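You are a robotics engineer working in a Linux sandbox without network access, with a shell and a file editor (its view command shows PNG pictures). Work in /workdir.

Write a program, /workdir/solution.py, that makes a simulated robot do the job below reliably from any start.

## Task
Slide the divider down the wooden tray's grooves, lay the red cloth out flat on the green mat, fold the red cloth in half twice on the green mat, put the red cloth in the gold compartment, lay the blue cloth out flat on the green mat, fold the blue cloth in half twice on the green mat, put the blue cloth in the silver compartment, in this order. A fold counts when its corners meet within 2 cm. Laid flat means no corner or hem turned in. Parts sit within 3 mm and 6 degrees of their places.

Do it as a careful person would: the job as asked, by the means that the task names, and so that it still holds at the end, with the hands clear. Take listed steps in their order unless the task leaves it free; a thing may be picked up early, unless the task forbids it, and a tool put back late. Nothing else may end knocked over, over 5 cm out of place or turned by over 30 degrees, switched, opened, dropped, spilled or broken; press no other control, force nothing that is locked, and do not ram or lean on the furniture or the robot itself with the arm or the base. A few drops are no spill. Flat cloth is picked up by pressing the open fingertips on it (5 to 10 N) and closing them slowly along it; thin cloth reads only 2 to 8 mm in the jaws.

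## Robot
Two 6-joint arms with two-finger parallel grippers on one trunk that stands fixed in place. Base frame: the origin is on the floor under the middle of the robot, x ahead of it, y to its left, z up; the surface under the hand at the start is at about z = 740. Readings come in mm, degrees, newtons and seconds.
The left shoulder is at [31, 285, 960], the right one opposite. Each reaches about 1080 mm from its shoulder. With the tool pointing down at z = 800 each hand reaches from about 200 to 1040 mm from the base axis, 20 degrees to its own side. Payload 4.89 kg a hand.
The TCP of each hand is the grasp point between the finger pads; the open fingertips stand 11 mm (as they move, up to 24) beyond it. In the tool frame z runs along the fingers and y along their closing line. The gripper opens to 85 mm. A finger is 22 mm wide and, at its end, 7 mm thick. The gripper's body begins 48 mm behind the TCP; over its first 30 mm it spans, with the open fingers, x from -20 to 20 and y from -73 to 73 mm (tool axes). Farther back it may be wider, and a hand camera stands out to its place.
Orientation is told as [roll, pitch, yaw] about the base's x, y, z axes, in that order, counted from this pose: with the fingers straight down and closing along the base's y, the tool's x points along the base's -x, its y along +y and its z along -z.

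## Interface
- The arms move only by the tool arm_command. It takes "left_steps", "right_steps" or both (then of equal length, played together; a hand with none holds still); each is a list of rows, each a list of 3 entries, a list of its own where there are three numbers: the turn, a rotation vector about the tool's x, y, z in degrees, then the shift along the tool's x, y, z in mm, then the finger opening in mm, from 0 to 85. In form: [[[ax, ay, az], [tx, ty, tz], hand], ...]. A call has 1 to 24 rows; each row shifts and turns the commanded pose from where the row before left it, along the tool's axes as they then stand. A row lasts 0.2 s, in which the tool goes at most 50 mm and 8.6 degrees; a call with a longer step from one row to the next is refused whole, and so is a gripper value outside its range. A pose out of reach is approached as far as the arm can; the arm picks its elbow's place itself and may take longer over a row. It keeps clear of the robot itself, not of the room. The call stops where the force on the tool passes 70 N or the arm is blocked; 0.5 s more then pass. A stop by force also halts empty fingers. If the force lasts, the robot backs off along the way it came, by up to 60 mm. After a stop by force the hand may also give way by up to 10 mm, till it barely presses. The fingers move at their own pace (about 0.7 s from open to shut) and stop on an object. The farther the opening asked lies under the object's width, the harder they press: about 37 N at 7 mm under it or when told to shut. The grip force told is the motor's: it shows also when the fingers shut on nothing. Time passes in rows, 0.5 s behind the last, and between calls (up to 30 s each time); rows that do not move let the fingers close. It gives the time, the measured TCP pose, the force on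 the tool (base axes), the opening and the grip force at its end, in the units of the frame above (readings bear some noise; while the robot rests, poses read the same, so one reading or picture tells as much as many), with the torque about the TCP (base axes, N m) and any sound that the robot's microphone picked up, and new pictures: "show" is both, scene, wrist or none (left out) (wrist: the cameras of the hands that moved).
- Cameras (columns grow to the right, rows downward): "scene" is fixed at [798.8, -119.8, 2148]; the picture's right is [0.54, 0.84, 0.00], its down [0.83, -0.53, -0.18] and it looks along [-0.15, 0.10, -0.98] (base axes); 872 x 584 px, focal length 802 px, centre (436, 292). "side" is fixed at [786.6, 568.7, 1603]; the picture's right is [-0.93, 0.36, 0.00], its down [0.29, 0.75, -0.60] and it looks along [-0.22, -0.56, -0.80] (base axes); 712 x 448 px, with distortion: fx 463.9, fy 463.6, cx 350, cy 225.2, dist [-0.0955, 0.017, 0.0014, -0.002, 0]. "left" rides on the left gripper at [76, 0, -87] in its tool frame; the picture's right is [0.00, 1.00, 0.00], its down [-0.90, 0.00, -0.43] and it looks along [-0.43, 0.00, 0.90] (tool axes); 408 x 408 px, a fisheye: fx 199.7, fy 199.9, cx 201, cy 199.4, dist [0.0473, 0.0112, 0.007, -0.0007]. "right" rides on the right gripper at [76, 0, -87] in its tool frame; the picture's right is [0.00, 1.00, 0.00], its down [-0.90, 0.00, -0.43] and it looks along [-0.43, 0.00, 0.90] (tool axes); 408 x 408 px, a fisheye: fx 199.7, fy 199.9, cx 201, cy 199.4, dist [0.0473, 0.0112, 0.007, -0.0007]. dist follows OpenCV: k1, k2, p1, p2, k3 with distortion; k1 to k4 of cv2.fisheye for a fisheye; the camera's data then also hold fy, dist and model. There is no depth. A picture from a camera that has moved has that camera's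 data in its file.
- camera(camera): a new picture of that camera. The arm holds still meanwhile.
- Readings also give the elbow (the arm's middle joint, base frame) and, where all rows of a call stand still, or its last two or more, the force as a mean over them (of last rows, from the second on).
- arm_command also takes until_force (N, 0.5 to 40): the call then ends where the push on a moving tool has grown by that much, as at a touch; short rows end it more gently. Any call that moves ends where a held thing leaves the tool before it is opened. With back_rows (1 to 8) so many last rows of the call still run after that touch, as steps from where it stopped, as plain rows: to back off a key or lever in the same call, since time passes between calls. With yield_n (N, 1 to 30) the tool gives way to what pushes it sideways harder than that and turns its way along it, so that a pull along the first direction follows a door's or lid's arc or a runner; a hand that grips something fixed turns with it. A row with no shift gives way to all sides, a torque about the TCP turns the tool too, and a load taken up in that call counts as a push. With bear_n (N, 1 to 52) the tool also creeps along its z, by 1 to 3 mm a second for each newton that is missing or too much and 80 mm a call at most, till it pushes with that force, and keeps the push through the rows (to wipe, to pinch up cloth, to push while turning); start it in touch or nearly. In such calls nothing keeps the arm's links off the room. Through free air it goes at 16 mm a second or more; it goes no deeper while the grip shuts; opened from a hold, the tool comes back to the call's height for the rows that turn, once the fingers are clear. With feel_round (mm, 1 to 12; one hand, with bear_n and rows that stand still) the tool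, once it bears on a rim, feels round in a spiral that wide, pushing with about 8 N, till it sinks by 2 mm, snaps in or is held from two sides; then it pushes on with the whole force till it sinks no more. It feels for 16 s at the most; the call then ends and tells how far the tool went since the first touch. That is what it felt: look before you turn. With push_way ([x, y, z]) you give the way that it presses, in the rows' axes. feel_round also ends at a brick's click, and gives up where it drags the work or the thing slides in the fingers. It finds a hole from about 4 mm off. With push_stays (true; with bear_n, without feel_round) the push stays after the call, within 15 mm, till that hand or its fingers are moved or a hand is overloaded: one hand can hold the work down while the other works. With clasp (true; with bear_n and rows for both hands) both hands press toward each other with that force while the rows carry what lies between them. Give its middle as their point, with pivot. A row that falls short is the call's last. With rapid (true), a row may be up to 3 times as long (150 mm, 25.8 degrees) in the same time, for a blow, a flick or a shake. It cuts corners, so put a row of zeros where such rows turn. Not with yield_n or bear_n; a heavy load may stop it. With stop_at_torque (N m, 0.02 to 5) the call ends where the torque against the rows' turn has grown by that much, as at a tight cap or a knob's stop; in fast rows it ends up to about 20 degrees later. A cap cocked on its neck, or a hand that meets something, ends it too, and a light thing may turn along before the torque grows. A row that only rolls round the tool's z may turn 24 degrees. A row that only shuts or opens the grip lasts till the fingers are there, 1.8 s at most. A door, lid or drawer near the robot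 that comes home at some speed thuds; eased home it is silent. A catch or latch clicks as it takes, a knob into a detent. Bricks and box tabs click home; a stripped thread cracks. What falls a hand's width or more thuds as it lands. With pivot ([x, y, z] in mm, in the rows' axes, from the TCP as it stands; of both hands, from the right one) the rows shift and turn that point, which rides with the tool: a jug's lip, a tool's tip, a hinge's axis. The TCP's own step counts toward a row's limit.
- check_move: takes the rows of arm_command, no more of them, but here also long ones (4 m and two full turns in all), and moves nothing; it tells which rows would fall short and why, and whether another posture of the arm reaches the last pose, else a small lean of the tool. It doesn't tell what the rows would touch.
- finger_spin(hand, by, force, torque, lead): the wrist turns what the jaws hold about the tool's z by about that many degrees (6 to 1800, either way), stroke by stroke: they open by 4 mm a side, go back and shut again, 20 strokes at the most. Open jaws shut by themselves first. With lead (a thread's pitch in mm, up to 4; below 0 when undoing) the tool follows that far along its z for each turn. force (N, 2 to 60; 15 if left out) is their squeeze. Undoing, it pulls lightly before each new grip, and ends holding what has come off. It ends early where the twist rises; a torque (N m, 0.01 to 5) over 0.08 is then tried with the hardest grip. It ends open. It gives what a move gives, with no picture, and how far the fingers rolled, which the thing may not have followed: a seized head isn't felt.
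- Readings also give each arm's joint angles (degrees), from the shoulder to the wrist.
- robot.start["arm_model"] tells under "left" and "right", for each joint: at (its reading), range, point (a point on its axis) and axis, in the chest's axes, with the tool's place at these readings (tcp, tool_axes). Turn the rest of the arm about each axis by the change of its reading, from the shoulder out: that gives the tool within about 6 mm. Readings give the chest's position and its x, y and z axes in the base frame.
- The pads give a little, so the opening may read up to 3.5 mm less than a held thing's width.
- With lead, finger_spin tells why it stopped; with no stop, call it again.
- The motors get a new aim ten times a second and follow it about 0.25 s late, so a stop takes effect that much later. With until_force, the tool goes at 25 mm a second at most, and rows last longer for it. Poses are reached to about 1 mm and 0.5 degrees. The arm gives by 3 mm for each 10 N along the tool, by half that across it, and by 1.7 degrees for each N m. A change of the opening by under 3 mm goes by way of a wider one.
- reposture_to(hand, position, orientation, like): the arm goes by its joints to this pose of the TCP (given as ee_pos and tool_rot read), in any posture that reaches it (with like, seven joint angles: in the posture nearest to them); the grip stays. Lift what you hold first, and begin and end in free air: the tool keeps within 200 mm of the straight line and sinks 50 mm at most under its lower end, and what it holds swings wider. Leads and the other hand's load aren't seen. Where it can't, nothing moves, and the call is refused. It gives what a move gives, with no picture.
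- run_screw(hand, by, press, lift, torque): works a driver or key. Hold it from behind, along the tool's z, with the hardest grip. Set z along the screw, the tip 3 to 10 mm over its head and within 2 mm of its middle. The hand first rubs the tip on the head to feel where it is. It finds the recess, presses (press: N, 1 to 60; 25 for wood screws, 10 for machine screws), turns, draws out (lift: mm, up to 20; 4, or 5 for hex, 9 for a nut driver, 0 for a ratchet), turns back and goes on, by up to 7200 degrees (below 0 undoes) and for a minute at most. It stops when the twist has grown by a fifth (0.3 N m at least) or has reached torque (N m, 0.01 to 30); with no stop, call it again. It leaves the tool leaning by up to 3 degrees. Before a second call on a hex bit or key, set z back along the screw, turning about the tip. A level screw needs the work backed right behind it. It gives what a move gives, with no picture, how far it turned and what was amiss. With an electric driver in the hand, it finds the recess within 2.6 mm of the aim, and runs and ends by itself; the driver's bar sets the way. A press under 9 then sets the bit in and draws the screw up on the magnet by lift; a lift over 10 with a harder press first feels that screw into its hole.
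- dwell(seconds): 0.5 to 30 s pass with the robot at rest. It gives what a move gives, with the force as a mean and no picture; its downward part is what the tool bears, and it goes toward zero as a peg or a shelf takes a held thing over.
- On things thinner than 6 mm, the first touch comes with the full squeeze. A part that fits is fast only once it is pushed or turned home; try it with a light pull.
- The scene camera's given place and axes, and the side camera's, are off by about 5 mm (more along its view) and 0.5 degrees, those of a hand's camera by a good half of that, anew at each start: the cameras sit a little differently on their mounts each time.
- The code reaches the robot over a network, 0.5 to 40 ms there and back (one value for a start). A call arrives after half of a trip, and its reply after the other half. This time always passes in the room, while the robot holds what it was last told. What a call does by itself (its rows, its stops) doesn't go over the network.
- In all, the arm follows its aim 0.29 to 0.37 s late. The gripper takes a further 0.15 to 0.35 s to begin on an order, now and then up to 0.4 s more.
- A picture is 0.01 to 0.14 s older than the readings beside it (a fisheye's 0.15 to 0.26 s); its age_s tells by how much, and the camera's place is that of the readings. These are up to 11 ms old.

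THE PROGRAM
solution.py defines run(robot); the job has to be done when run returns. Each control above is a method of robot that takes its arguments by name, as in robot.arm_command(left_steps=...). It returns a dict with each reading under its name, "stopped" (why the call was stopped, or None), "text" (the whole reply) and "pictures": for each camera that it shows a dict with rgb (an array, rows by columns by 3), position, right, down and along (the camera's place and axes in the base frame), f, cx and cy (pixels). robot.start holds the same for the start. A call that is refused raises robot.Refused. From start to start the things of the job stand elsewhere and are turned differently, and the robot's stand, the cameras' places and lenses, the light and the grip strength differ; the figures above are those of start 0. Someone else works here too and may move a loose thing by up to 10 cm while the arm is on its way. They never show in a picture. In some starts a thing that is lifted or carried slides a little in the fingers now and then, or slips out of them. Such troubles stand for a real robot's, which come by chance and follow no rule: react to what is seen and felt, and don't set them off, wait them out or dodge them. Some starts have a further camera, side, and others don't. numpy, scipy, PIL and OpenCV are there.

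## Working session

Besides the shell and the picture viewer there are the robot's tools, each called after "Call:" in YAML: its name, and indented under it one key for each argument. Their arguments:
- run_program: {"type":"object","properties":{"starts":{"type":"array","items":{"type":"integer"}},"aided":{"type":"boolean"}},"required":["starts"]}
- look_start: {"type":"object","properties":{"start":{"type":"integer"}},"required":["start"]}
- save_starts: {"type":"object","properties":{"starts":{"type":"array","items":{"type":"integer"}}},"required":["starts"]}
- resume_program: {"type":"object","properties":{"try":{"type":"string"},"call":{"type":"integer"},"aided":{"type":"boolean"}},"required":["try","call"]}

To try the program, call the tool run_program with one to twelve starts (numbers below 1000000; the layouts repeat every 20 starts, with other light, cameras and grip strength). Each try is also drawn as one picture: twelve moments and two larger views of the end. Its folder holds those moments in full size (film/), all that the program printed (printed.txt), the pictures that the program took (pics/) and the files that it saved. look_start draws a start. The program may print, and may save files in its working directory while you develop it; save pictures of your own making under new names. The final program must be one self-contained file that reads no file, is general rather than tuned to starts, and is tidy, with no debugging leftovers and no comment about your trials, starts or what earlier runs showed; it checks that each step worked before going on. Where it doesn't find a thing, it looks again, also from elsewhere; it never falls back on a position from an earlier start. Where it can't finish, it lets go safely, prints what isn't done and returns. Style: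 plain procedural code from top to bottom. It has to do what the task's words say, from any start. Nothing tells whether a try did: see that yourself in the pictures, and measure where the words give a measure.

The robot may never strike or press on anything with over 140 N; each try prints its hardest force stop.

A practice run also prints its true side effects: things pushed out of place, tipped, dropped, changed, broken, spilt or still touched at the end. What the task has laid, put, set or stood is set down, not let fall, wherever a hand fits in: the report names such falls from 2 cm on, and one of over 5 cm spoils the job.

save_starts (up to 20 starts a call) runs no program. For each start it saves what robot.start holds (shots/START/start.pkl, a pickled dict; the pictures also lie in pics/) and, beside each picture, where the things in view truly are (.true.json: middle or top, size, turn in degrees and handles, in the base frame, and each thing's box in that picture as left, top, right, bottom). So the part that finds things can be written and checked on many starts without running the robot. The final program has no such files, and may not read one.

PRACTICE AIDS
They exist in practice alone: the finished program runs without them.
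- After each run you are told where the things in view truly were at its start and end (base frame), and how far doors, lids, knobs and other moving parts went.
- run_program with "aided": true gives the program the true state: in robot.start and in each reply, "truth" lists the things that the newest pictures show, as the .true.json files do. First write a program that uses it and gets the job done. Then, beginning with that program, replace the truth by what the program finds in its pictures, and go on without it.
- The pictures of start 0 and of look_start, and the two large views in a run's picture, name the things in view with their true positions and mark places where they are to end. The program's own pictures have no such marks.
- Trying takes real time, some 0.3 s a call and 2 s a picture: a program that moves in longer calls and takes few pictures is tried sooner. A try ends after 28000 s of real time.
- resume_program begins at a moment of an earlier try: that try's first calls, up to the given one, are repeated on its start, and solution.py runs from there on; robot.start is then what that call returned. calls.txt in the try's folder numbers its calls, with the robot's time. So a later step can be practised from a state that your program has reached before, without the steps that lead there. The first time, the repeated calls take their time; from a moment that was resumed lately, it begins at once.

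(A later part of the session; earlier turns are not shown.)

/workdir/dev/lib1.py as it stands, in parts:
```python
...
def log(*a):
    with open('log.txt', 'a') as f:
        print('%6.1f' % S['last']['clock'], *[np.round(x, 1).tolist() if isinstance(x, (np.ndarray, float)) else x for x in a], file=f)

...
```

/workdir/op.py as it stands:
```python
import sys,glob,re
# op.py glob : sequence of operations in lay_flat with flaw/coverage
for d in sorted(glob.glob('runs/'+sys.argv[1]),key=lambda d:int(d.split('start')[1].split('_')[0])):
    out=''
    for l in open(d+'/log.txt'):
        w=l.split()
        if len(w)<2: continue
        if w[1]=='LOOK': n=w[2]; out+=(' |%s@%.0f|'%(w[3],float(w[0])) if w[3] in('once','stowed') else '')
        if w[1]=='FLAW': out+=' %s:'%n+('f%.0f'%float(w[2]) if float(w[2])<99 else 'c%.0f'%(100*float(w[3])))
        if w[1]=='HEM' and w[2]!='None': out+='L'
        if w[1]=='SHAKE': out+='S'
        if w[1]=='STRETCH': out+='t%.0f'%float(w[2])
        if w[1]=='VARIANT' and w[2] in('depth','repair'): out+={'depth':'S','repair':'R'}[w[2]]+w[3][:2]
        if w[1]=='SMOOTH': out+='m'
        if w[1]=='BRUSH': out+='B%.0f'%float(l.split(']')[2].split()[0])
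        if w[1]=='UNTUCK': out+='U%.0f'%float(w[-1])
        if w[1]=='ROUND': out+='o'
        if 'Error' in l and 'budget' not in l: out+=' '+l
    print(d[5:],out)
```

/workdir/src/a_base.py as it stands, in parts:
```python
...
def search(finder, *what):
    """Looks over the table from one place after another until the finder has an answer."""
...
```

Call:
run_program:
  starts: [0,1,2,3,4,5,6,7,8,9,10,11]
  aided: true

```text
start 0: the program ran to its end; ended at 618 s after 318 calls; force stops 0; side effects: none; picture: runs/028_start0/film.png
truly, at the start (base frame, mm): dark divider middle [853.0, 51.0, 767.0], turned -119.0 degrees; red cloth middle [553.0, -291.0, 758.0]; green mat top [614.0, 15.0, 741.0], turned -90.0 degrees; gold compartment top [527.0, 330.0, 745.0], turned -90.0 degrees; blue cloth middle [728.0, -291.0, 757.0]; silver compartment top [701.0, 330.0, 745.0], turned -90.0 degrees; wooden cloth tray middle [614.0, 330.0, 760.0], turned -90.0 degrees; scrap tray middle [649.0, -510.0, 751.0], turned -90.0 degrees; knurled filter nut middle [639.0, -660.0, 847.0], turned -90.0 degrees; filter cover middle [639.0, -660.0, 802.0], turned -90.0 degrees; clogged cartridge middle [534.0, -560.0, 763.0], turned -90.0 degrees; purple case middle [589.0, 495.0, 753.0], turned -97.0 degrees; white case middle [679.0, 490.0, 753.0], turned -85.0 degrees; filter leaflet middle [948.0, -660.0, 873.0], turned -90.0 degrees; slotted block middle [853.0, 51.0, 747.0], turned -119.0 degrees
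truly, at the end (base frame, mm): dark divider middle [850.0, 52.0, 767.0], turned -119.0 degrees; red cloth middle [619.0, 8.0, 745.0]; green mat top [614.0, 15.0, 741.0], turned -90.0 degrees; gold compartment top [527.0, 328.0, 745.0], turned -90.0 degrees; blue cloth middle [728.0, -291.0, 757.0]; silver compartment top [701.0, 329.0, 745.0], turned -90.0 degrees; purple case middle [589.0, 495.0, 753.0], turned -97.0 degrees; clogged cartridge middle [534.0, -560.0, 763.0], turned -90.0 degrees; wooden cloth tray middle [614.0, 329.0, 760.0], turned -90.0 degrees; scrap tray middle [649.0, -510.0, 751.0], turned -90.0 degrees; white case middle [679.0, 490.0, 753.0], turned -85.0 degrees; mailer right front ear middle [506.0, 580.0, 741.0], turned to 0.0 degrees (shut 90.0, open 0.0); knurled filter nut middle [639.0, -660.0, 847.0], turned -90.0 degrees; mailer right side middle [582.0, 580.0, 741.0], turned to 0.0 degrees (shut 90.0, open 0.0); filter cover middle [639.0, -660.0, 802.0], turned -90.0 degrees; mailer right back ear middle [657.0, 580.0, 741.0], turned to 0.0 degrees (shut 90.0, open 0.0)
truly, parts that move: mailer right front ear turns from 90 (shut) to 0 (open) degrees: 0 at the start, 0 to 0 on the way, 0 at the end; mailer right side turns from 90 (shut) to 0 (open) degrees: 0 at the start, 0 to 0 on the way, 0 at the end; mailer right back ear turns from 90 (shut) to 0 (open) degrees: 0 at the start, 0 to 0 on the way, 0 at the end; mailer right lid wing turns from 90 (shut) to 0 (open) degrees: 0 at the start, 0 to 0 on the way, 0 at the end; mailer front wall turns from 90 (shut) to 0 (open) degrees: -0 at the start, -0 to -0 on the way, -0 at the end; mailer wall top turns from 90 (shut) to 0 (open) degrees: -0 at the start, -0 to -0 on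 the way, -0 at the end; mailer inner wall turns from 90 (shut) to 0 (open) degrees: -0 at the start, -0 to -0 on the way, -0 at the end; mailer back wall turns from 90 (shut) to 0 (open) degrees: -0 at the start, -0 to -0 on the way, -0 at the end
Not done: folding the red cloth and putting it in the gold compartment
Not done: folding the blue cloth and putting it in the silver compartment

start 1: the program ran to its end; ended at 609 s after 313 calls; force stops 0; side effects: none; picture: runs/028_start1/film.png
truly, at the start (base frame, mm): dark divider middle [840.0, 78.0, 767.0], turned -72.0 degrees; red cloth middle [553.0, -291.0, 758.0]; green mat top [614.0, 15.0, 741.0], turned -90.0 degrees; gold compartment top [527.0, 330.0, 745.0], turned -90.0 degrees; blue cloth middle [729.0, -291.0, 757.0]; silver compartment top [701.0, 330.0, 745.0], turned -90.0 degrees; scrap tray middle [649.0, -510.0, 751.0], turned -90.0 degrees; wooden cloth tray middle [614.0, 330.0, 760.0], turned -90.0 degrees; clogged cartridge middle [534.0, -560.0, 763.0], turned -90.0 degrees; knurled filter nut middle [639.0, -660.0, 847.0], turned -90.0 degrees; filter cover middle [639.0, -660.0, 802.0], turned -90.0 degrees; purple case middle [589.0, 495.0, 753.0], turned -97.0 degrees; slotted block middle [840.0, 78.0, 747.0], turned -72.0 degrees
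truly, at the end (base frame, mm): dark divider middle [840.0, 78.0, 767.0], turned -72.0 degrees; red cloth middle [674.0, 6.0, 745.0]; green mat top [614.0, 15.0, 741.0], turned -90.0 degrees; gold compartment top [527.0, 330.0, 745.0], turned -90.0 degrees; blue cloth middle [729.0, -291.0, 757.0]; silver compartment top [701.0, 330.0, 745.0], turned -90.0 degrees; purple case middle [589.0, 495.0, 753.0], turned -97.0 degrees; clogged cartridge middle [534.0, -560.0, 763.0], turned -90.0 degrees; wooden cloth tray middle [614.0, 330.0, 760.0], turned -90.0 degrees; scrap tray middle [649.0, -510.0, 751.0], turned -90.0 degrees; white case middle [679.0, 490.0, 753.0], turned -85.0 degrees; mailer right front ear middle [506.0, 580.0, 741.0], turned to 0.0 degrees (shut 90.0, open 0.0); knurled filter nut middle [639.0, -660.0, 847.0], turned -90.0 degrees; mailer right side middle [582.0, 580.0, 741.0], turned to 0.0 degrees (shut 90.0, open 0.0); filter cover middle [639.0, -660.0, 802.0], turned -90.0 degrees; mailer right lid wing middle [730.0, 590.0, 741.0], turned to 0.0 degrees (shut 90.0, open 0.0)
truly, parts that move: mailer right front ear turns from 90 (shut) to 0 (open) degrees: 0 at the start, 0 to 0 on the way, 0 at the end; mailer right side turns from 90 (shut) to 0 (open) degrees: 0 at the start, 0 to 0 on the way, 0 at the end; mailer right back ear turns from 90 (shut) to 0 (open) degrees: 0 at the start, 0 to 0 on the way, 0 at the end; mailer right lid wing turns from 90 (shut) to 0 (open) degrees: 0 at the start, 0 to 0 on the way, 0 at the end; mailer front wall turns from 90 (shut) to 0 (open) degrees: -0 at the start, -0 to -0 on the way, -0 at the end; mailer wall top turns from 90 (shut) to 0 (open) degrees: -0 at the start, -0 to -0 on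 the way, -0 at the end; mailer inner wall turns from 90 (shut) to 0 (open) degrees: -0 at the start, -0 to -0 on the way, -0 at the end
Not done: folding the red cloth and putting it in the gold compartment
Not done: folding the blue cloth and putting it in the silver compartment

start 2: the program ran to its end; ended at 604 s after 288 calls; force stops 0; side effects: none; picture: runs/028_start2/film.png
truly, at the start (base frame, mm): dark divider middle [830.0, 71.0, 767.0], turned -85.0 degrees; red cloth middle [553.0, -291.0, 758.0]; green mat top [614.0, 15.0, 741.0], turned -90.0 degrees; gold compartment top [527.0, 330.0, 745.0], turned -90.0 degrees; blue cloth middle [728.0, -291.0, 757.0]; silver compartment top [701.0, 330.0, 745.0], turned -90.0 degrees; wooden cloth tray middle [614.0, 330.0, 760.0], turned -90.0 degrees; scrap tray middle [649.0, -510.0, 751.0], turned -90.0 degrees; clogged cartridge middle [534.0, -560.0, 763.0], turned -90.0 degrees; knurled filter nut middle [639.0, -660.0, 847.0], turned -90.0 degrees; filter cover middle [639.0, -660.0, 802.0], turned -90.0 degrees; purple case middle [589.0, 495.0, 753.0], turned -97.0 degrees
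truly, at the end (base frame, mm): dark divider middle [830.0, 71.0, 767.0], turned -85.0 degrees; red cloth middle [531.0, 321.0, 752.0]; green mat top [614.0, 15.0, 741.0], turned -90.0 degrees; gold compartment top [527.0, 330.0, 745.0], turned -90.0 degrees; blue cloth middle [600.0, 7.0, 743.0]; silver compartment top [701.0, 330.0, 745.0], turned -90.0 degrees; purple case middle [589.0, 495.0, 753.0], turned -97.0 degrees; clogged cartridge middle [534.0, -560.0, 763.0], turned -90.0 degrees; wooden cloth tray middle [614.0, 330.0, 760.0], turned -90.0 degrees; scrap tray middle [649.0, -510.0, 751.0], turned -90.0 degrees; white case middle [679.0, 490.0, 753.0], turned -85.0 degrees; mailer right front ear middle [506.0, 580.0, 741.0], turned to 0.0 degrees (shut 90.0, open 0.0); knurled filter nut middle [639.0, -660.0, 847.0], turned -90.0 degrees; mailer right side middle [582.0, 580.0, 741.0], turned to 0.0 degrees (shut 90.0, open 0.0); filter cover middle [639.0, -660.0, 802.0], turned -90.0 degrees; mailer right back ear middle [657.0, 580.0, 741.0], turned to 0.0 degrees (shut 90.0, open 0.0)
truly, parts that move: mailer right front ear turns from 90 (shut) to 0 (open) degrees: 0 at the start, 0 to 0 on the way, 0 at the end; mailer right side turns from 90 (shut) to 0 (open) degrees: 0 at the start, 0 to 0 on the way, 0 at the end; mailer right back ear turns from 90 (shut) to 0 (open) degrees: 0 at the start, 0 to 0 on the way, 0 at the end; mailer right lid wing turns from 90 (shut) to 0 (open) degrees: 0 at the start, 0 to 0 on the way, 0 at the end; mailer front wall turns from 90 (shut) to 0 (open) degrees: -0 at the start, -0 to -0 on the way, -0 at the end; mailer wall top turns from 90 (shut) to 0 (open) degrees: -0 at the start, -0 to -0 on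 the way, -0 at the end; mailer inner wall turns from 90 (shut) to 0 (open) degrees: -0 at the start, -0 to -0 on the way, -0 at the end; mailer back wall turns from 90 (shut) to 0 (open) degrees: -0 at the start, -0 to -0 on the way, -0 at the end
Not done: folding the blue cloth and putting it in the silver compartment

start 3: the program ran to its end; ended at 615 s after 336 calls; force stops 0; side effects: none; picture: runs/028_start3/film.png
truly, at the start (base frame, mm): dark divider middle [841.0, 115.0, 767.0], turned -69.0 degrees; red cloth middle [553.0, -291.0, 758.0]; green mat top [614.0, 15.0, 741.0], turned -90.0 degrees; gold compartment top [527.0, 330.0, 745.0], turned -90.0 degrees; blue cloth middle [729.0, -291.0, 757.0]; silver compartment top [701.0, 330.0, 745.0], turned -90.0 degrees; wooden cloth tray middle [614.0, 330.0, 760.0], turned -90.0 degrees; scrap tray middle [649.0, -510.0, 751.0], turned -90.0 degrees; slotted block middle [841.0, 115.0, 747.0], turned -69.0 degrees; white case middle [679.0, 490.0, 753.0], turned -85.0 degrees; clogged cartridge middle [534.0, -560.0, 763.0], turned -90.0 degrees; purple case middle [589.0, 495.0, 753.0], turned -97.0 degrees; knurled filter nut middle [639.0, -660.0, 847.0], turned -90.0 degrees; filter cover middle [639.0, -660.0, 802.0], turned -90.0 degrees; mailer right back ear middle [657.0, 580.0, 741.0], turned to 0.0 degrees (shut 90.0, open 0.0); mailer right lid wing middle [730.0, 590.0, 741.0], turned to 0.0 degrees (shut 90.0, open 0.0)
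truly, at the end (base frame, mm): dark divider middle [848.0, 120.0, 767.0], turned -69.0 degrees; red cloth middle [613.0, 34.0, 743.0]; green mat top [614.0, 15.0, 741.0], turned -90.0 degrees; gold compartment top [527.0, 330.0, 745.0], turned -90.0 degrees; blue cloth middle [729.0, -291.0, 757.0]; silver compartment top [701.0, 330.0, 745.0], turned -90.0 degrees; purple case middle [589.0, 495.0, 753.0], turned -97.0 degrees; clogged cartridge middle [534.0, -560.0, 763.0], turned -90.0 degrees; wooden cloth tray middle [614.0, 330.0, 760.0], turned -90.0 degrees; scrap tray middle [649.0, -510.0, 751.0], turned -90.0 degrees; white case middle [679.0, 490.0, 753.0], turned -85.0 degrees; knurled filter nut middle [639.0, -660.0, 847.0], turned -90.0 degrees; mailer right front ear middle [506.0, 580.0, 741.0], turned to 0.0 degrees (shut 90.0, open 0.0); mailer right side middle [582.0, 580.0, 741.0], turned to 0.0 degrees (shut 90.0, open 0.0); filter cover middle [639.0, -660.0, 802.0], turned -90.0 degrees; mailer right back ear middle [657.0, 580.0, 741.0], turned to 0.0 degrees (shut 90.0, open 0.0)
truly, parts that move: mailer right back ear turns from 90 (shut) to 0 (open) degrees: 0 at the start, 0 to 0 on the way, 0 at the end; mailer right lid wing turns from 90 (shut) to 0 (open) degrees: 0 at the start, 0 to 0 on the way, 0 at the end; mailer right front ear turns from 90 (shut) to 0 (open) degrees: 0 at the start, 0 to 0 on the way, 0 at the end; mailer right side turns from 90 (shut) to 0 (open) degrees: 0 at the start, 0 to 0 on the way, 0 at the end; mailer front wall turns from 90 (shut) to 0 (open) degrees: -0 at the start, -0 to -0 on the way, -0 at the end; mailer wall top turns from 90 (shut) to 0 (open) degrees: -0 at the start, -0 to -0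 on the way, -0 at the end; mailer inner wall turns from 90 (shut) to 0 (open) degrees: -0 at the start, -0 to -0 on the way, -0 at the end
Not done: folding the red cloth and putting it in the gold compartment
Not done: folding the blue cloth and putting it in the silver compartment

start 4: the program ran to its end; ended at 622 s after 335 calls; force stops 0; side effects: none; picture: runs/028_start4/film.png
truly, at the start (base frame, mm): dark divider middle [835.0, 177.0, 767.0], turned -103.0 degrees; red cloth middle [553.0, -291.0, 758.0]; green mat top [614.0, 15.0, 741.0], turned -90.0 degrees; gold compartment top [527.0, 330.0, 745.0], turned -90.0 degrees; blue cloth middle [728.0, -291.0, 757.0]; silver compartment top [701.0, 330.0, 745.0], turned -90.0 degrees; wooden cloth tray middle [614.0, 330.0, 760.0], turned -90.0 degrees; scrap tray middle [649.0, -510.0, 751.0], turned -90.0 degrees; slotted block middle [835.0, 177.0, 747.0], turned -103.0 degrees; clogged cartridge middle [534.0, -560.0, 763.0], turned -90.0 degrees; knurled filter nut middle [639.0, -660.0, 847.0], turned -90.0 degrees; filter cover middle [639.0, -660.0, 802.0], turned -90.0 degrees; white case middle [679.0, 490.0, 753.0], turned -85.0 degrees; purple case middle [589.0, 495.0, 753.0], turned -97.0 degrees; mailer right back ear middle [657.0, 580.0, 741.0], turned to 0.0 degrees (shut 90.0, open 0.0); mailer right lid wing middle [730.0, 590.0, 741.0], turned to 0.0 degrees (shut 90.0, open 0.0)
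truly, at the end (base frame, mm): dark divider middle [835.0, 177.0, 767.0], turned -103.0 degrees; red cloth middle [621.0, 31.0, 743.0]; green mat top [614.0, 15.0, 741.0], turned -90.0 degrees; gold compartment top [527.0, 330.0, 745.0], turned -90.0 degrees; blue cloth middle [728.0, -291.0, 757.0]; silver compartment top [701.0, 330.0, 745.0], turned -90.0 degrees; purple case middle [589.0, 495.0, 753.0], turned -97.0 degrees; clogged cartridge middle [534.0, -560.0, 763.0], turned -90.0 degrees; wooden cloth tray middle [614.0, 330.0, 760.0], turned -90.0 degrees; scrap tray middle [649.0, -510.0, 751.0], turned -90.0 degrees; white case middle [679.0, 490.0, 753.0], turned -85.0 degrees; mailer right front ear middle [506.0, 580.0, 741.0], turned to 0.0 degrees (shut 90.0, open 0.0); knurled filter nut middle [639.0, -660.0, 847.0], turned -90.0 degrees; mailer right side middle [582.0, 580.0, 741.0], turned to 0.0 degrees (shut 90.0, open 0.0); filter cover middle [639.0, -660.0, 802.0], turned -90.0 degrees; mailer right back ear middle [657.0, 580.0, 741.0], turned to 0.0 degrees (shut 90.0, open 0.0)
truly, parts that move: mailer right back ear turns from 90 (shut) to 0 (open) degrees: 0 at the start, 0 to 0 on the way, 0 at the end; mailer right lid wing turns from 90 (shut) to 0 (open) degrees: 0 at the start, 0 to 0 on the way, 0 at the end; mailer right front ear turns from 90 (shut) to 0 (open) degrees: 0 at the start, 0 to 0 on the way, 0 at the end; mailer right side turns from 90 (shut) to 0 (open) degrees: 0 at the start, 0 to 0 on the way, 0 at the end; mailer front wall turns from 90 (shut) to 0 (open) degrees: -0 at the start, -0 to -0 on the way, -0 at the end; mailer wall top turns from 90 (shut) to 0 (open) degrees: -0 at the start, -0 to -0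 on the way, -0 at the end; mailer inner wall turns from 90 (shut) to 0 (open) degrees: -0 at the start, -0 to -0 on the way, -0 at the end
Not done: folding the red cloth and putting it in the gold compartment
Not done: folding the blue cloth and putting it in the silver compartment

start 5: the program ran to its end; ended at 608 s after 296 calls; force stops 0; side effects: none; picture: runs/028_start5/film.png
truly, at the start (base frame, mm): dark divider middle [850.0, 134.0, 767.0], turned -117.0 degrees; red cloth middle [553.0, -291.0, 758.0]; green mat top [614.0, 15.0, 741.0], turned -90.0 degrees; gold compartment top [527.0, 330.0, 745.0], turned -90.0 degrees; blue cloth middle [728.0, -291.0, 757.0]; silver compartment top [701.0, 330.0, 745.0], turned -90.0 degrees; wooden cloth tray middle [614.0, 330.0, 760.0], turned -90.0 degrees; scrap tray middle [649.0, -510.0, 751.0], turned -90.0 degrees; clogged cartridge middle [534.0, -560.0, 763.0], turned -90.0 degrees; knurled filter nut middle [639.0, -660.0, 847.0], turned -90.0 degrees; filter cover middle [639.0, -660.0, 802.0], turned -90.0 degrees; purple case middle [589.0, 495.0, 753.0], turned -97.0 degrees; white case middle [679.0, 490.0, 753.0], turned -85.0 degrees; slotted block middle [850.0, 134.0, 747.0], turned -117.0 degrees
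truly, at the end (base frame, mm): dark divider middle [850.0, 134.0, 767.0], turned -117.0 degrees; red cloth middle [529.0, 336.0, 751.0]; green mat top [614.0, 15.0, 741.0], turned -90.0 degrees; gold compartment top [527.0, 330.0, 745.0], turned -90.0 degrees; blue cloth middle [578.0, 12.0, 743.0]; silver compartment top [701.0, 330.0, 745.0], turned -90.0 degrees; purple case middle [589.0, 495.0, 753.0], turned -97.0 degrees; clogged cartridge middle [534.0, -560.0, 763.0], turned -90.0 degrees; wooden cloth tray middle [614.0, 330.0, 760.0], turned -90.0 degrees; scrap tray middle [649.0, -510.0, 751.0], turned -90.0 degrees; white case middle [679.0, 490.0, 753.0], turned -85.0 degrees; mailer right front ear middle [506.0, 580.0, 741.0], turned to 0.0 degrees (shut 90.0, open 0.0); knurled filter nut middle [639.0, -660.0, 847.0], turned -90.0 degrees; mailer right side middle [582.0, 580.0, 741.0], turned to 0.0 degrees (shut 90.0, open 0.0); filter cover middle [639.0, -660.0, 802.0], turned -90.0 degrees; mailer right back ear middle [657.0, 580.0, 741.0], turned to 0.0 degrees (shut 90.0, open 0.0)
truly, parts that move: mailer right front ear turns from 90 (shut) to 0 (open) degrees: 0 at the start, 0 to 0 on the way, 0 at the end; mailer right side turns from 90 (shut) to 0 (open) degrees: 0 at the start, 0 to 0 on the way, 0 at the end; mailer right back ear turns from 90 (shut) to 0 (open) degrees: 0 at the start, 0 to 0 on the way, 0 at the end; mailer right lid wing turns from 90 (shut) to 0 (open) degrees: 0 at the start, 0 to 0 on the way, 0 at the end; mailer front wall turns from 90 (shut) to 0 (open) degrees: -0 at the start, -0 to -0 on the way, -0 at the end; mailer wall top turns from 90 (shut) to 0 (open) degrees: -0 at the start, -0 to -0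 on the way, -0 at the end; mailer inner wall turns from 90 (shut) to 0 (open) degrees: -0 at the start, -0 to -0 on the way, -0 at the end; mailer back wall turns from 90 (shut) to 0 (open) degrees: -0 at the start, -0 to -0 on the way, -0 at the end
Not done: folding the blue cloth and putting it in the silver compartment

start 6: the program ran to its end; ended at 617 s after 308 calls; force stops 0; side effects: none; picture: runs/028_start6/film.png
truly, at the start (base frame, mm): dark divider middle [836.0, -5.0, 767.0], turned -74.0 degrees; red cloth middle [553.0, -291.0, 758.0]; green mat top [614.0, 15.0, 741.0], turned -90.0 degrees; gold compartment top [527.0, 330.0, 745.0], turned -90.0 degrees; blue cloth middle [729.0, -291.0, 757.0]; silver compartment top [701.0, 330.0, 745.0], turned -90.0 degrees; wooden cloth tray middle [614.0, 330.0, 760.0], turned -90.0 degrees; clogged cartridge middle [534.0, -560.0, 763.0], turned -90.0 degrees; scrap tray middle [649.0, -510.0, 751.0], turned -90.0 degrees; purple case middle [589.0, 495.0, 753.0], turned -97.0 degrees; knurled filter nut middle [639.0, -660.0, 847.0], turned -90.0 degrees; slotted block middle [836.0, -5.0, 747.0], turned -74.0 degrees; white case middle [679.0, 490.0, 753.0], turned -85.0 degrees; filter cover middle [639.0, -660.0, 802.0], turned -90.0 degrees
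truly, at the end (base frame, mm): dark divider middle [836.0, -5.0, 767.0], turned -74.0 degrees; red cloth middle [613.0, -3.0, 743.0]; green mat top [614.0, 15.0, 741.0], turned -90.0 degrees; gold compartment top [527.0, 330.0, 745.0], turned -90.0 degrees; blue cloth middle [729.0, -291.0, 757.0]; silver compartment top [701.0, 330.0, 745.0], turned -90.0 degrees; purple case middle [589.0, 495.0, 753.0], turned -97.0 degrees; clogged cartridge middle [534.0, -560.0, 763.0], turned -90.0 degrees; wooden cloth tray middle [614.0, 330.0, 760.0], turned -90.0 degrees; scrap tray middle [649.0, -510.0, 751.0], turned -90.0 degrees; white case middle [679.0, 490.0, 753.0], turned -85.0 degrees; mailer right front ear middle [506.0, 580.0, 741.0], turned to 0.0 degrees (shut 90.0, open 0.0); knurled filter nut middle [639.0, -660.0, 847.0], turned -90.0 degrees; mailer right side middle [582.0, 580.0, 741.0], turned to 0.0 degrees (shut 90.0, open 0.0); filter cover middle [639.0, -660.0, 802.0], turned -90.0 degrees; mailer right back ear middle [657.0, 580.0, 741.0], turned to 0.0 degrees (shut 90.0, open 0.0)
truly, parts that move: mailer right front ear turns from 90 (shut) to 0 (open) degrees: 0 at the start, 0 to 0 on the way, 0 at the end; mailer right side turns from 90 (shut) to 0 (open) degrees: 0 at the start, 0 to 0 on the way, 0 at the end; mailer right back ear turns from 90 (shut) to 0 (open) degrees: 0 at the start, 0 to 0 on the way, 0 at the end; mailer right lid wing turns from 90 (shut) to 0 (open) degrees: 0 at the start, 0 to 0 on the way, 0 at the end; mailer front wall turns from 90 (shut) to 0 (open) degrees: -0 at the start, -0 to -0 on the way, -0 at the end; mailer wall top turns from 90 (shut) to 0 (open) degrees: -0 at the start, -0 to -0 on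 the way, -0 at the end; mailer inner wall turns from 90 (shut) to 0 (open) degrees: -0 at the start, -0 to -0 on the way, -0 at the end
Not done: folding the red cloth and putting it in the gold compartment
Not done: folding the blue cloth and putting it in the silver compartment

start 7: the program ran to its end; ended at 607 s after 303 calls; force stops 0; side effects: none; picture: runs/028_start7/film.png
truly, at the start (base frame, mm): dark divider middle [860.0, 138.0, 767.0], turned -70.0 degrees; red cloth middle [553.0, -291.0, 758.0]; green mat top [614.0, 15.0, 741.0], turned -90.0 degrees; gold compartment top [527.0, 330.0, 745.0], turned -90.0 degrees; blue cloth middle [728.0, -291.0, 757.0]; silver compartment top [701.0, 330.0, 745.0], turned -90.0 degrees; mailer right front ear middle [506.0, 580.0, 741.0], turned to 0.0 degrees (shut 90.0, open 0.0); mailer inner wall middle [464.0, 695.0, 741.0], turned to -0.0 degrees (shut 90.0, open 0.0); mailer wall top middle [485.0, 695.0, 741.0], turned to -0.0 degrees (shut 90.0, open 0.0); mailer front wall middle [507.0, 695.0, 741.0], turned to -0.0 degrees (shut 90.0, open 0.0); mailer right side middle [582.0, 580.0, 741.0], turned to 0.0 degrees (shut 90.0, open 0.0); purple case middle [589.0, 495.0, 753.0], turned -97.0 degrees; mailer middle [582.0, 695.0, 741.0], turned -90.0 degrees; scrap tray middle [649.0, -510.0, 751.0], turned -90.0 degrees; mailer left front ear middle [506.0, 810.0, 741.0], turned to 0.0 degrees (shut 90.0, open 0.0); mailer right back ear middle [657.0, 580.0, 741.0], turned to 0.0 degrees (shut 90.0, open 0.0)
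truly, at the end (base frame, mm): dark divider middle [860.0, 138.0, 767.0], turned -70.0 degrees; red cloth middle [537.0, 338.0, 751.0]; green mat top [614.0, 15.0, 741.0], turned -90.0 degrees; gold compartment top [527.0, 330.0, 745.0], turned -90.0 degrees; blue cloth middle [698.0, 338.0, 751.0]; silver compartment top [701.0, 330.0, 745.0], turned -90.0 degrees; purple case middle [589.0, 495.0, 753.0], turned -97.0 degrees; clogged cartridge middle [534.0, -560.0, 763.0], turned -90.0 degrees; wooden cloth tray middle [614.0, 330.0, 760.0], turned -90.0 degrees; scrap tray middle [649.0, -510.0, 751.0], turned -90.0 degrees; white case middle [679.0, 490.0, 753.0], turned -85.0 degrees; mailer right front ear middle [506.0, 580.0, 741.0], turned to 0.0 degrees (shut 90.0, open 0.0); knurled filter nut middle [639.0, -660.0, 847.0], turned -90.0 degrees; mailer right side middle [582.0, 580.0, 741.0], turned to 0.0 degrees (shut 90.0, open 0.0); filter cover middle [639.0, -660.0, 802.0], turned -90.0 degrees; mailer right back ear middle [657.0, 580.0, 741.0], turned to 0.0 degrees (shut 90.0, open 0.0)
truly, parts that move: mailer right front ear turns from 90 (shut) to 0 (open) degrees: 0 at the start, 0 to 0 on the way, 0 at the end; mailer inner wall turns from 90 (shut) to 0 (open) degrees: -0 at the start, -0 to -0 on the way, -0 at the end; mailer wall top turns from 90 (shut) to 0 (open) degrees: -0 at the start, -0 to -0 on the way, -0 at the end; mailer front wall turns from 90 (shut) to 0 (open) degrees: -0 at the start, -0 to -0 on the way, -0 at the end; mailer right side turns from 90 (shut) to 0 (open) degrees: 0 at the start, 0 to 0 on the way, 0 at the end; mailer left front ear turns from 90 (shut) to 0 (open) degrees: 0 at the start, 0 to 0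 on the way, 0 at the end; mailer right back ear turns from 90 (shut) to 0 (open) degrees: 0 at the start, 0 to 0 on the way, 0 at the end; mailer right lid wing turns from 90 (shut) to 0 (open) degrees: 0 at the start, 0 to 0 on the way, 0 at the end

start 8: the program ran to its end; ended at 607 s after 301 calls; force stops 0; side effects: none; picture: runs/028_start8/film.png
truly, at the start (base frame, mm): dark divider middle [862.0, 191.0, 767.0], turned -64.0 degrees; red cloth middle [553.0, -291.0, 758.0]; green mat top [614.0, 15.0, 741.0], turned -90.0 degrees; gold compartment top [527.0, 330.0, 745.0], turned -90.0 degrees; blue cloth middle [728.0, -291.0, 757.0]; silver compartment top [701.0, 330.0, 745.0], turned -90.0 degrees; wooden cloth tray middle [614.0, 330.0, 760.0], turned -90.0 degrees; purple case middle [589.0, 495.0, 753.0], turned -97.0 degrees; scrap tray middle [649.0, -510.0, 751.0], turned -90.0 degrees; white case middle [679.0, 490.0, 753.0], turned -85.0 degrees; clogged cartridge middle [534.0, -560.0, 763.0], turned -90.0 degrees
truly, at the end (base frame, mm): dark divider middle [862.0, 191.0, 767.0], turned -64.0 degrees; red cloth middle [527.0, 334.0, 754.0]; green mat top [614.0, 15.0, 741.0], turned -90.0 degrees; gold compartment top [527.0, 330.0, 745.0], turned -90.0 degrees; blue cloth middle [615.0, 23.0, 744.0]; silver compartment top [701.0, 330.0, 745.0], turned -90.0 degrees; purple case middle [589.0, 495.0, 753.0], turned -97.0 degrees; clogged cartridge middle [534.0, -560.0, 763.0], turned -90.0 degrees; wooden cloth tray middle [614.0, 330.0, 760.0], turned -90.0 degrees; scrap tray middle [649.0, -510.0, 751.0], turned -90.0 degrees; white case middle [679.0, 490.0, 753.0], turned -85.0 degrees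; mailer right front ear middle [506.0, 580.0, 741.0], turned to 0.0 degrees (shut 90.0, open 0.0); knurled filter nut middle [639.0, -660.0, 847.0], turned -90.0 degrees; mailer right side middle [582.0, 580.0, 741.0], turned to 0.0 degrees (shut 90.0, open 0.0); filter cover middle [639.0, -660.0, 802.0], turned -90.0 degrees; mailer right back ear middle [657.0, 580.0, 741.0], turned to 0.0 degrees (shut 90.0, open 0.0)
truly, parts that move: mailer right front ear turns from 90 (shut) to 0 (open) degrees: 0 at the start, 0 to 0 on the way, 0 at the end; mailer right side turns from 90 (shut) to 0 (open) degrees: 0 at the start, 0 to 0 on the way, 0 at the end; mailer right back ear turns from 90 (shut) to 0 (open) degrees: 0 at the start, 0 to 0 on the way, 0 at the end; mailer right lid wing turns from 90 (shut) to 0 (open) degrees: 0 at the start, 0 to 0 on the way, 0 at the end; mailer front wall turns from 90 (shut) to 0 (open) degrees: -0 at the start, -0 to -0 on the way, -0 at the end; mailer wall top turns from 90 (shut) to 0 (open) degrees: -0 at the start, -0 to -0 on the way, -0 at the end; mailer inner wall turns from 90 (shut) to 0 (open) degrees: -0 at the start, -0 to -0 on the way, -0 at the end; mailer back wall turns from 90 (shut) to 0 (open) degrees: -0 at the start, -0 to -0 on the way, -0 at the end
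Not done: folding the blue cloth and putting it in the silver compartment

start 9: the program ran to its end; ended at 609 s after 293 calls; force stops 0; side effects: none; picture: runs/028_start9/film.png
truly, at the start (base frame, mm): dark divider middle [843.0, 95.0, 767.0], turned -98.0 degrees; red cloth middle [553.0, -291.0, 758.0]; green mat top [614.0, 15.0, 741.0], turned -90.0 degrees; gold compartment top [527.0, 330.0, 745.0], turned -90.0 degrees; blue cloth middle [728.0, -291.0, 757.0]; silver compartment top [701.0, 330.0, 745.0], turned -90.0 degrees; scrap tray middle [649.0, -510.0, 751.0], turned -90.0 degrees; knurled filter nut middle [639.0, -660.0, 847.0], turned -90.0 degrees; clogged cartridge middle [534.0, -560.0, 763.0], turned -90.0 degrees; filter cover middle [639.0, -660.0, 802.0], turned -90.0 degrees; wooden cloth tray middle [614.0, 330.0, 760.0], turned -90.0 degrees; slotted block middle [843.0, 95.0, 747.0], turned -98.0 degrees; filter leaflet middle [948.0, -660.0, 873.0], turned -90.0 degrees
truly, at the end (base frame, mm): dark divider middle [829.0, 95.0, 767.0], turned -112.0 degrees; red cloth middle [670.0, 33.0, 745.0]; green mat top [614.0, 15.0, 741.0], turned -90.0 degrees; gold compartment top [527.0, 330.0, 745.0], turned -90.0 degrees; blue cloth middle [728.0, -291.0, 757.0]; silver compartment top [701.0, 330.0, 745.0], turned -90.0 degrees; purple case middle [589.0, 495.0, 753.0], turned -97.0 degrees; clogged cartridge middle [534.0, -560.0, 763.0], turned -90.0 degrees; wooden cloth tray middle [614.0, 330.0, 760.0], turned -90.0 degrees; scrap tray middle [649.0, -510.0, 751.0], turned -90.0 degrees; white case middle [679.0, 490.0, 753.0], turned -85.0 degrees; mailer right front ear middle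 [506.0, 580.0, 741.0], turned to 0.0 degrees (shut 90.0, open 0.0); knurled filter nut middle [639.0, -660.0, 847.0], turned -90.0 degrees; mailer right side middle [582.0, 580.0, 741.0], turned to 0.0 degrees (shut 90.0, open 0.0); filter cover middle [639.0, -660.0, 802.0], turned -90.0 degrees; mailer right back ear middle [657.0, 580.0, 741.0], turned to 0.0 degrees (shut 90.0, open 0.0)
truly, parts that move: mailer right front ear turns from 90 (shut) to 0 (open) degrees: 0 at the start, 0 to 0 on the way, 0 at the end; mailer right side turns from 90 (shut) to 0 (open) degrees: 0 at the start, 0 to 0 on the way, 0 at the end; mailer right back ear turns from 90 (shut) to 0 (open) degrees: 0 at the start, 0 to 0 on the way, 0 at the end; mailer right lid wing turns from 90 (shut) to 0 (open) degrees: 0 at the start, 0 to 0 on the way, 0 at the end; mailer front wall turns from 90 (shut) to 0 (open) degrees: -0 at the start, -0 to -0 on the way, -0 at the end; mailer wall top turns from 90 (shut) to 0 (open) degrees: -0 at the start, -0 to -0 on the way, -0 at the end; mailer inner wall turns from 90 (shut) to 0 (open) degrees: -0 at the start, -0 to -0 on the way, -0 at the end; mailer back wall turns from 90 (shut) to 0 (open) degrees: -0 at the start, -0 to -0 on the way, -0 at the end
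Not done: folding the red cloth and putting it in the gold compartment
Not done: folding the blue cloth and putting it in the silver compartment

start 10: the program ran to its end; ended at 614 s after 307 calls; force stops 0; side effects: none; picture: runs/028_start10/film.png
truly, at the start (base frame, mm): dark divider middle [855.0, 76.0, 767.0], turned -104.0 degrees; red cloth middle [553.0, -291.0, 758.0]; green mat top [614.0, 15.0, 741.0], turned -90.0 degrees; gold compartment top [527.0, 330.0, 745.0], turned -90.0 degrees; blue cloth middle [729.0, -291.0, 757.0]; silver compartment top [701.0, 330.0, 745.0], turned -90.0 degrees; clogged cartridge middle [534.0, -560.0, 763.0], turned -90.0 degrees; scrap tray middle [649.0, -510.0, 751.0], turned -90.0 degrees; wooden cloth tray middle [614.0, 330.0, 760.0], turned -90.0 degrees; knurled filter nut middle [639.0, -660.0, 847.0], turned -90.0 degrees; filter cover middle [639.0, -660.0, 802.0], turned -90.0 degrees; purple case middle [589.0, 495.0, 753.0], turned -97.0 degrees; white case middle [679.0, 490.0, 753.0], turned -85.0 degrees
truly, at the end (base frame, mm): dark divider middle [855.0, 76.0, 767.0], turned -104.0 degrees; red cloth middle [591.0, 0.0, 745.0]; green mat top [614.0, 15.0, 741.0], turned -90.0 degrees; gold compartment top [527.0, 330.0, 745.0], turned -90.0 degrees; blue cloth middle [729.0, -291.0, 757.0]; silver compartment top [701.0, 330.0, 745.0], turned -90.0 degrees; purple case middle [589.0, 495.0, 753.0], turned -97.0 degrees; clogged cartridge middle [534.0, -560.0, 763.0], turned -90.0 degrees; wooden cloth tray middle [614.0, 330.0, 760.0], turned -90.0 degrees; scrap tray middle [649.0, -510.0, 751.0], turned -90.0 degrees; white case middle [679.0,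 490.0, 753.0], turned -85.0 degrees; mailer right front ear middle [506.0, 580.0, 741.0], turned to 0.0 degrees (shut 90.0, open 0.0); knurled filter nut middle [639.0, -660.0, 847.0], turned -90.0 degrees; mailer right side middle [582.0, 580.0, 741.0], turned to 0.0 degrees (shut 90.0, open 0.0); filter cover middle [639.0, -660.0, 802.0], turned -90.0 degrees; mailer right back ear middle [657.0, 580.0, 741.0], turned to 0.0 degrees (shut 90.0, open 0.0)
truly, parts that move: mailer right front ear turns from 90 (shut) to 0 (open) degrees: 0 at the start, 0 to 0 on the way, 0 at the end; mailer right side turns from 90 (shut) to 0 (open) degrees: 0 at the start, 0 to 0 on the way, 0 at the end; mailer right back ear turns from 90 (shut) to 0 (open) degrees: 0 at the start, 0 to 0 on the way, 0 at the end; mailer right lid wing turns from 90 (shut) to 0 (open) degrees: 0 at the start, 0 to 0 on the way, 0 at the end; mailer front wall turns from 90 (shut) to 0 (open) degrees: -0 at the start, -0 to -0 on the way, -0 at the end; mailer wall top turns from 90 (shut) to 0 (open) degrees: -0 at the start, -0 to -0 on the way, -0 at the end; mailer inner wall turns from 90 (shut) to 0 (open) degrees: -0 at the start, -0 to -0 on the way, -0 at the end; mailer back wall turns from 90 (shut) to 0 (open) degrees: -0 at the start, -0 to -0 on the way, -0 at the end
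Not done: folding the red cloth and putting it in the gold compartment
Not done: folding the blue cloth and putting it in the silver compartment

start 11: the program ran to its end; ended at 615 s after 297 calls; force stops 0; side effects: none; picture: runs/028_start11/film.png
truly, at the start (base frame, mm): dark divider middle [827.0, 27.0, 767.0], turned -85.0 degrees; red cloth middle [553.0, -291.0, 758.0]; green mat top [614.0, 15.0, 741.0], turned -90.0 degrees; gold compartment top [527.0, 330.0, 745.0], turned -90.0 degrees; blue cloth middle [728.0, -291.0, 757.0]; silver compartment top [701.0, 330.0, 745.0], turned -90.0 degrees; scrap tray middle [649.0, -510.0, 751.0], turned -90.0 degrees; wooden cloth tray middle [614.0, 330.0, 760.0], turned -90.0 degrees; clogged cartridge middle [534.0, -560.0, 763.0], turned -90.0 degrees; knurled filter nut middle [639.0, -660.0, 847.0], turned -90.0 degrees
truly, at the end (base frame, mm): dark divider middle [827.0, 27.0, 767.0], turned -85.0 degrees; red cloth middle [547.0, 26.0, 745.0]; green mat top [614.0, 15.0, 741.0], turned -90.0 degrees; gold compartment top [527.0, 330.0, 745.0], turned -90.0 degrees; blue cloth middle [728.0, -291.0, 757.0]; silver compartment top [701.0, 330.0, 745.0], turned -90.0 degrees; purple case middle [589.0, 495.0, 753.0], turned -97.0 degrees; clogged cartridge middle [534.0, -560.0, 763.0], turned -90.0 degrees; wooden cloth tray middle [614.0, 330.0, 760.0], turned -90.0 degrees; scrap tray middle [649.0, -510.0, 751.0], turned -90.0 degrees; white case middle [679.0, 490.0, 753.0], turned -85.0 degrees; mailer right front ear middle [506.0, 580.0, 741.0], turned to 0.0 degrees (shut 90.0, open 0.0); knurled filter nut middle [639.0, -660.0, 847.0], turned -90.0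 degrees; mailer right side middle [582.0, 580.0, 741.0], turned to 0.0 degrees (shut 90.0, open 0.0); filter cover middle [639.0, -660.0, 802.0], turned -90.0 degrees; mailer right back ear middle [657.0, 580.0, 741.0], turned to 0.0 degrees (shut 90.0, open 0.0)
truly, parts that move: mailer right front ear turns from 90 (shut) to 0 (open) degrees: 0 at the start, 0 to 0 on the way, 0 at the end; mailer right side turns from 90 (shut) to 0 (open) degrees: 0 at the start, 0 to 0 on the way, 0 at the end; mailer right back ear turns from 90 (shut) to 0 (open) degrees: 0 at the start, 0 to 0 on the way, 0 at the end; mailer right lid wing turns from 90 (shut) to 0 (open) degrees: 0 at the start, 0 to 0 on the way, 0 at the end; mailer front wall turns from 90 (shut) to 0 (open) degrees: -0 at the start, -0 to -0 on the way, -0 at the end; mailer wall top turns from 90 (shut) to 0 (open) degrees: -0 at the start, -0 to -0 on the way, -0 at the end; mailer inner wall turns from 90 (shut) to 0 (open) degrees: -0 at the start, -0 to -0 on the way, -0 at the end; mailer back wall turns from 90 (shut) to 0 (open) degrees: -0 at the start, -0 to -0 on the way, -0 at the end
Not done: folding the red cloth and putting it in the gold compartment
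Not done: folding the blue cloth and putting it in the silver compartment
```

```bash
cd /workdir; cat > fa.py <<'EOF'
import sys,glob,re
# one line for each fold attempt
for g in sys.argv[1:]:
  for r in sorted(glob.glob('runs/'+g),key=lambda d:(d[:8],int(d.split('start')[1].split('_')[0]))):
    txt=open(r+'/log.txt').read()
    for m in re.finditer(r'^ *([\d.]+) LOOK (\d+) once.*?(?=LOOK \d+ (it\d|spoilt)|\Z)',txt,re.S|re.M):
        out=[]; last=''
        for l in m.group(0).splitlines():
            if k:=re.search(r'LOOK (\d+) (\w+)',l): out.append('|%s:%s'%(k[2],k[1])); seen=False
            elif (k:=re.search(r'MEASURES ([\d.]+) ([\d.]+) stray (\[.*?\]) blunt (\[.*?\]) askew ([\d.]+)',l)) and not seen:
                seen=True; out.append('%.0fx%.0f f%.0f a%.0f'%(float(k[1]),float(k[2]),max(max(eval(k[3])),max(eval(k[4]))-3),float(k[5])))
            elif k:=re.search(r'VARIANT (\w+) (.*)',l): out.append(k[1][0]+k[2].replace(' ',''))
            elif k:=re.search(r'PINCH (\[.*?\])',l): out.append(k[1].replace(' ',''))
            elif k:=re.search(r'NUDGE ([-\d.]+)',l): out.append('G%.0f'%float(k[1]))
            elif k:=re.search(r'QUARTER ([-\d.]+) ([\d.]+)',l): out.append('G%.0f w%.1f'%(float(k[1]),float(k[2])))
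            elif 'Traceback' in l: out.append('TRACE')
        print(r[6:8]+'.'+r.split('start')[1],'@%.0f'%float(m[1]),*out)
EOF
python3 fa.py '028_*'; python3 op.py '028_*' | cut -c1-400; grep -h -A12 Traceback runs/028_*/log.txt | grep Error | sort | uniq -c
```

```text
28.0 @183 |once:9 126x258 f2 a7 k[95,50] b2.5 [1.3,2.2] |after:10 125x238 f9 a12 k[95,50] b0 [2.0,2.0] |stowed:11 135x150 f34 a48 G90 w5.0
28.0 @429 |once:20 125x260 f8 a9 k[95,50] b2.5 [1.7,1.8] |after:21 124x239 f5 a3 k[95,50] b2.5 [3.0,1.8] |stowed:22 123x127 f7 a4 n6 G38 |nudged:23 123x129 f7 a1 n3 G32 |nudged:24 122x131 f6 a1 G36 w5.3
28.1 @296 |once:11 128x260 f8 a10
28.2 @197 |once:7 126x256 f2 a2 k[95,50] b2.5 [9.9,2.2] |after:8 125x239 f3 a8 k[95,50] b2.5 [2.4,2.5] |again:9 128x131 f3 a13 G11 w1.2 [4.3,2.5] |again:10 126x128 f3 a12 G13 w2.1 [3.2,3.2] |stowed:11 122x126 f5 a16 n6 G14 |nudged:12 121x126 f5 a11 G14 w2.3
28.5 @212 |once:9 125x256 f2 a2 k[82,40] b0 [2.4,2.6] |stowed:10 120x126 f3 a8 G5 w1.7
28.5 @427 |once:19 126x260 f3 a3 k[95,50] b2.5 [2.0,2.6] |stowed:20 129x130 f13 a3 n6 G46 |nudged:21 127x128 f12 a4 G42 w2.7
28.7 @210 |once:10 124x256 f3 a1 k[95,50] b2.5 [1.9,1.6] |after:11 124x244 f4 a7 k[82,40] b0 [1.6,2.0] |after:12 124x239 f5 a7 k[95,50] b0 [2.0,2.3] |again:13 125x131 f6 a0 G1 w3.7 [3.1,2.5] |stowed:14 124x128 f4 a3 G1 w3.0
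28.7 @569 |once:27 127x257 f2 a2 k[95,50] b2.5 [2.6,3.0] |stowed:28 125x128 f5 a3 G11 w1.6
28.8 @166 |once:9 126x260 f5 a5 k[82,40] b2.5 [2.6,2.0] |stowed:10 119x128 f8 a4 G-0 w2.4
28.9 @323 |once:16 128x256 f5 a5
28.9 @411 |once:20 122x257 f3 a8 k[95,50] b2.5 [2.0,1.8] |stowed:21 131x131 f13 a3 n6 G34 |nudged:22 129x132 f12 a4 G42 w7.4
28.10 @160 |once:7 126x255 f3 a2 k[82,40] b0 [2.3,2.0] |stowed:8 125x125 f3 a2 G1 w5.1
28.10 @364 |once:16 124x252 f6 a6 k[82,40] b2.5 [1.7,2.2] |after:17 124x238 f7 a9 k[95,50] b2.5 [2.0,1.9] |stowed:18 126x130 f12 a0 n6 G35 |nudged:19 129x130 f12 a0 G38 w2.0
28.11 @190 |once:9 125x254 f4 a0 k[82,40] b2.5 [1.9,2.4] |after:10 126x234 f5 a1
28.11 @298 |once:15 125x255 f2 a7 k[82,40] b2.5 [1.8,2.5] |after:16 124x240 f4 a1 k[95,50] b0 [2.3,2.3] |stowed:17 131x133 f8 a9 G80 w4.9
028_start0  2:c20S 3:c50Lo 4:c52L 5:f8m 6:f8B9 7:f8t8 8:f4 |once@183| |stowed@242|S 13:c32L 14:c50L 15:f26m 16:f11t11 17:f7t6 18:f8t8 19:f4 |once@429| |stowed@492|S 26:c58L 27:c71m 28:c77t78 29:c79Lo
028_start1  2:c20S 3:c42L 4:c48L 5:c55Lo 6:c57L 7:c61L 8:c87m 9:f8t8 10:f6 |once@296| 13:c86m 14:f10t10 15:f9B7 16:f10t6 17:f8L 18:c86m 19:f11L 20:f13m 21:f10t6 22:f10B8 23:f8L 24:f30m 25:f9t6 26:f7B7 27:f9t4 28:f8L
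028_start2  2:c20S 3:c38L 4:c48L 5:c85m 6:f4 |once@197| |stowed@312| 14:c23S 15:c48L 16:c45L 17:c84m 18:f37B24 19:f28L 20:f31m 21:f29L 22:c85m
028_start3  2:c20S 3:c48L 4:c83m 5:f29t29 6:f14t6 7:f15t5 8:f17B14 9:f14L 10:c79m 11:f39t39 12:f39t17 13:f34t6 14:f36L 15:f28t8 16:f20B15 17:f20t7 18:f20t4 19:f29B18 20:f31t16 21:f18t12 22:f18L 23:f19m 24:f18t4 25:f16B13 26:f13t6 27:f12L 28:c86m 29:f14B11 30:f13t8 31:f15t4 32:f14L 33:c88m
028_start4  2:c20S 3:c42L 4:c50L 5:c74m 6:c77t87 7:c78L 8:c75m 9:f30t30 10:f21t11 11:f21t7 12:f22Lo 13:f19L 14:f48m 15:f22B16 16:f21L 17:f29m 18:f24t6 19:f20B16 20:f28t6 21:f30t6 22:f27t6 23:f30L 24:c87m 25:f23t5 26:f21t6 27:f26B16 28:f25L 29:f32m 30:f21t8 31:f21t7 32:f21t5 33:f22B22
028_start5  2:c19S 3:c54L 4:c72m 5:c74t46 6:c74L 7:f29m 8:f5 |once@212| |stowed@250| 12:c24S 13:c43L 14:c48L 15:f24m 16:f4B7 17:f8t8 18:f3 |once@427| |stowed@465|S 23:c65Lo 24:c70L 25:c64L 26:f35m
028_start6  2:c20S 3:c36L 4:c42L 5:c46L 6:c72m 7:c84t25 8:f33t19 9:c88L 10:c83m 11:f26t7 12:f29t6 13:f24t8 14:f25t5 15:f26B19 16:f24L 17:f21m 18:f17B23 19:f19L 20:f30m 21:f25t7 22:f27B17 23:f22L 24:f29m 25:f12t5 26:f13t6 27:f12B15
028_start7  2:c20S 3:c64Lo 4:c63L 5:c80m 6:c86t38 7:c84L 8:f35m 9:f5 |once@210| |stowed@296| 16:c25S 17:c46L 18:c54L 19:c54L 20:c85m 21:f49t31 22:f43B15 23:f49t7 24:f48L 25:f10m 26:f4 |once@569| |stowed@603|
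028_start8  2:c20S 3:c66L 4:c78m 5:c86t35 6:f25t25 7:f17t17 8:f7 |once@166| |stowed@203| 12:c24S 14:c26S 15:c30L 16:c38S 17:c37L 18:c50L 19:c50L 20:c74m 21:c78t72 22:c80Lo 23:c80L 24:f22m 25:f16B14 26:f12L 27:f18m
028_start9  2:c19S 3:c55L 4:c83m 5:c87t45 6:c86Lo 7:c85L 8:c84m 9:c87t38 10:c87L 11:f20m 12:f11t11 13:f8t5 14:f7B6 15:f9 |once@323| 18:f21m 19:f9 |once@411| |stowed@450|S 24:c64Lo 25:c68L 26:c68m 27:c72Lo 28:c71L
028_start10  2:c19S 3:c36L 4:f26m 5:f10t6 6:f9 |once@160| |stowed@199|S 10:c64L 11:c70m 12:c86t41 13:c84L 14:c87m 15:f7 |once@364| |stowed@420|S 21:c51Lo 22:c54S 23:c54S 24:c32S 25:c44L 26:c77m
028_start11  2:c20S 3:c46L 4:c72m 5:c82L 6:f29m 7:f8t8 8:f4 |once@190| 12:c85m 13:f9t9 14:f4 |once@298| |stowed@357|S 19:c58L 20:c70m 21:c77t75 22:c78L 23:c86m 24:f14t4 25:f12B10 26:f9L
     11     if state['reply']['clock'] > BUDGET: raise RuntimeError('budget')  #dbg
```

```bash
cd /workdir; cat qz.py | head -20; python3 qz.py 300 6 28.0:22 28.0:23 28.0:24 28.2:9 28.2:11 28.2:12 28.5:10 28.5:20 28.5:21 28.7:13 28.7:14 28.7:28 28.8:10 28.9:21 28.9:22 28.10:8 28.10:18 28.10:19
```

```text
import sys,pickle,cv2,numpy as np,glob,re
exec(open('solution.py').read().split('def get_ready')[0])
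# qz.py size cols run.start:n ... : edge-enhanced packets
size,cols=int(sys.argv[1]),int(sys.argv[2]); ims=[]; half=78
state['z']=741.0
def log(*a): pass
for a in sys.argv[3:]:
    r,s,n=re.split('[.:]',a); d=pickle.load(open(f'runs/0{r}_start{s}/v{int(n):02d}.pkl','rb')); pic=d['pic']; h=12 if d['tag']=='stowed' else 8
    o=nearest_patch(pic,d['colour'],d['xy'],280,h,160); m=bounding_box(o)[0]
    sx=np.linspace(-half,half,size); im=plane_view(pic,m,heading(0),sx,sx,h)
    ms=coloured(pic,im,d['colour']).astype(np.float32); g=np.log(im.sum(2)+10); e=cv2.erode(ms,np.ones((7,7)))
    lo=gaussian_filter(g*e,12)/(gaussian_filter(e,12)+1e-6)
    v=np.where(ms>0,np.clip(150+(gaussian_filter(g,1)-lo)*700,0,255),60).astype(np.uint8); im=np.dstack([v,v,np.where(ms>0,v,20)]).astype(np.uint8).copy()
    cv2.putText(im,a,(2,14),0,0.5,(0,255,255),1); ims.append(im)
while len(ims)%cols: ims.append(np.zeros((size,size,3),np.uint8))
cv2.imwrite('pics/a.png',np.vstack([np.hstack(ims[i:i+cols]) for i in range(0,len(ims),cols)]))
```

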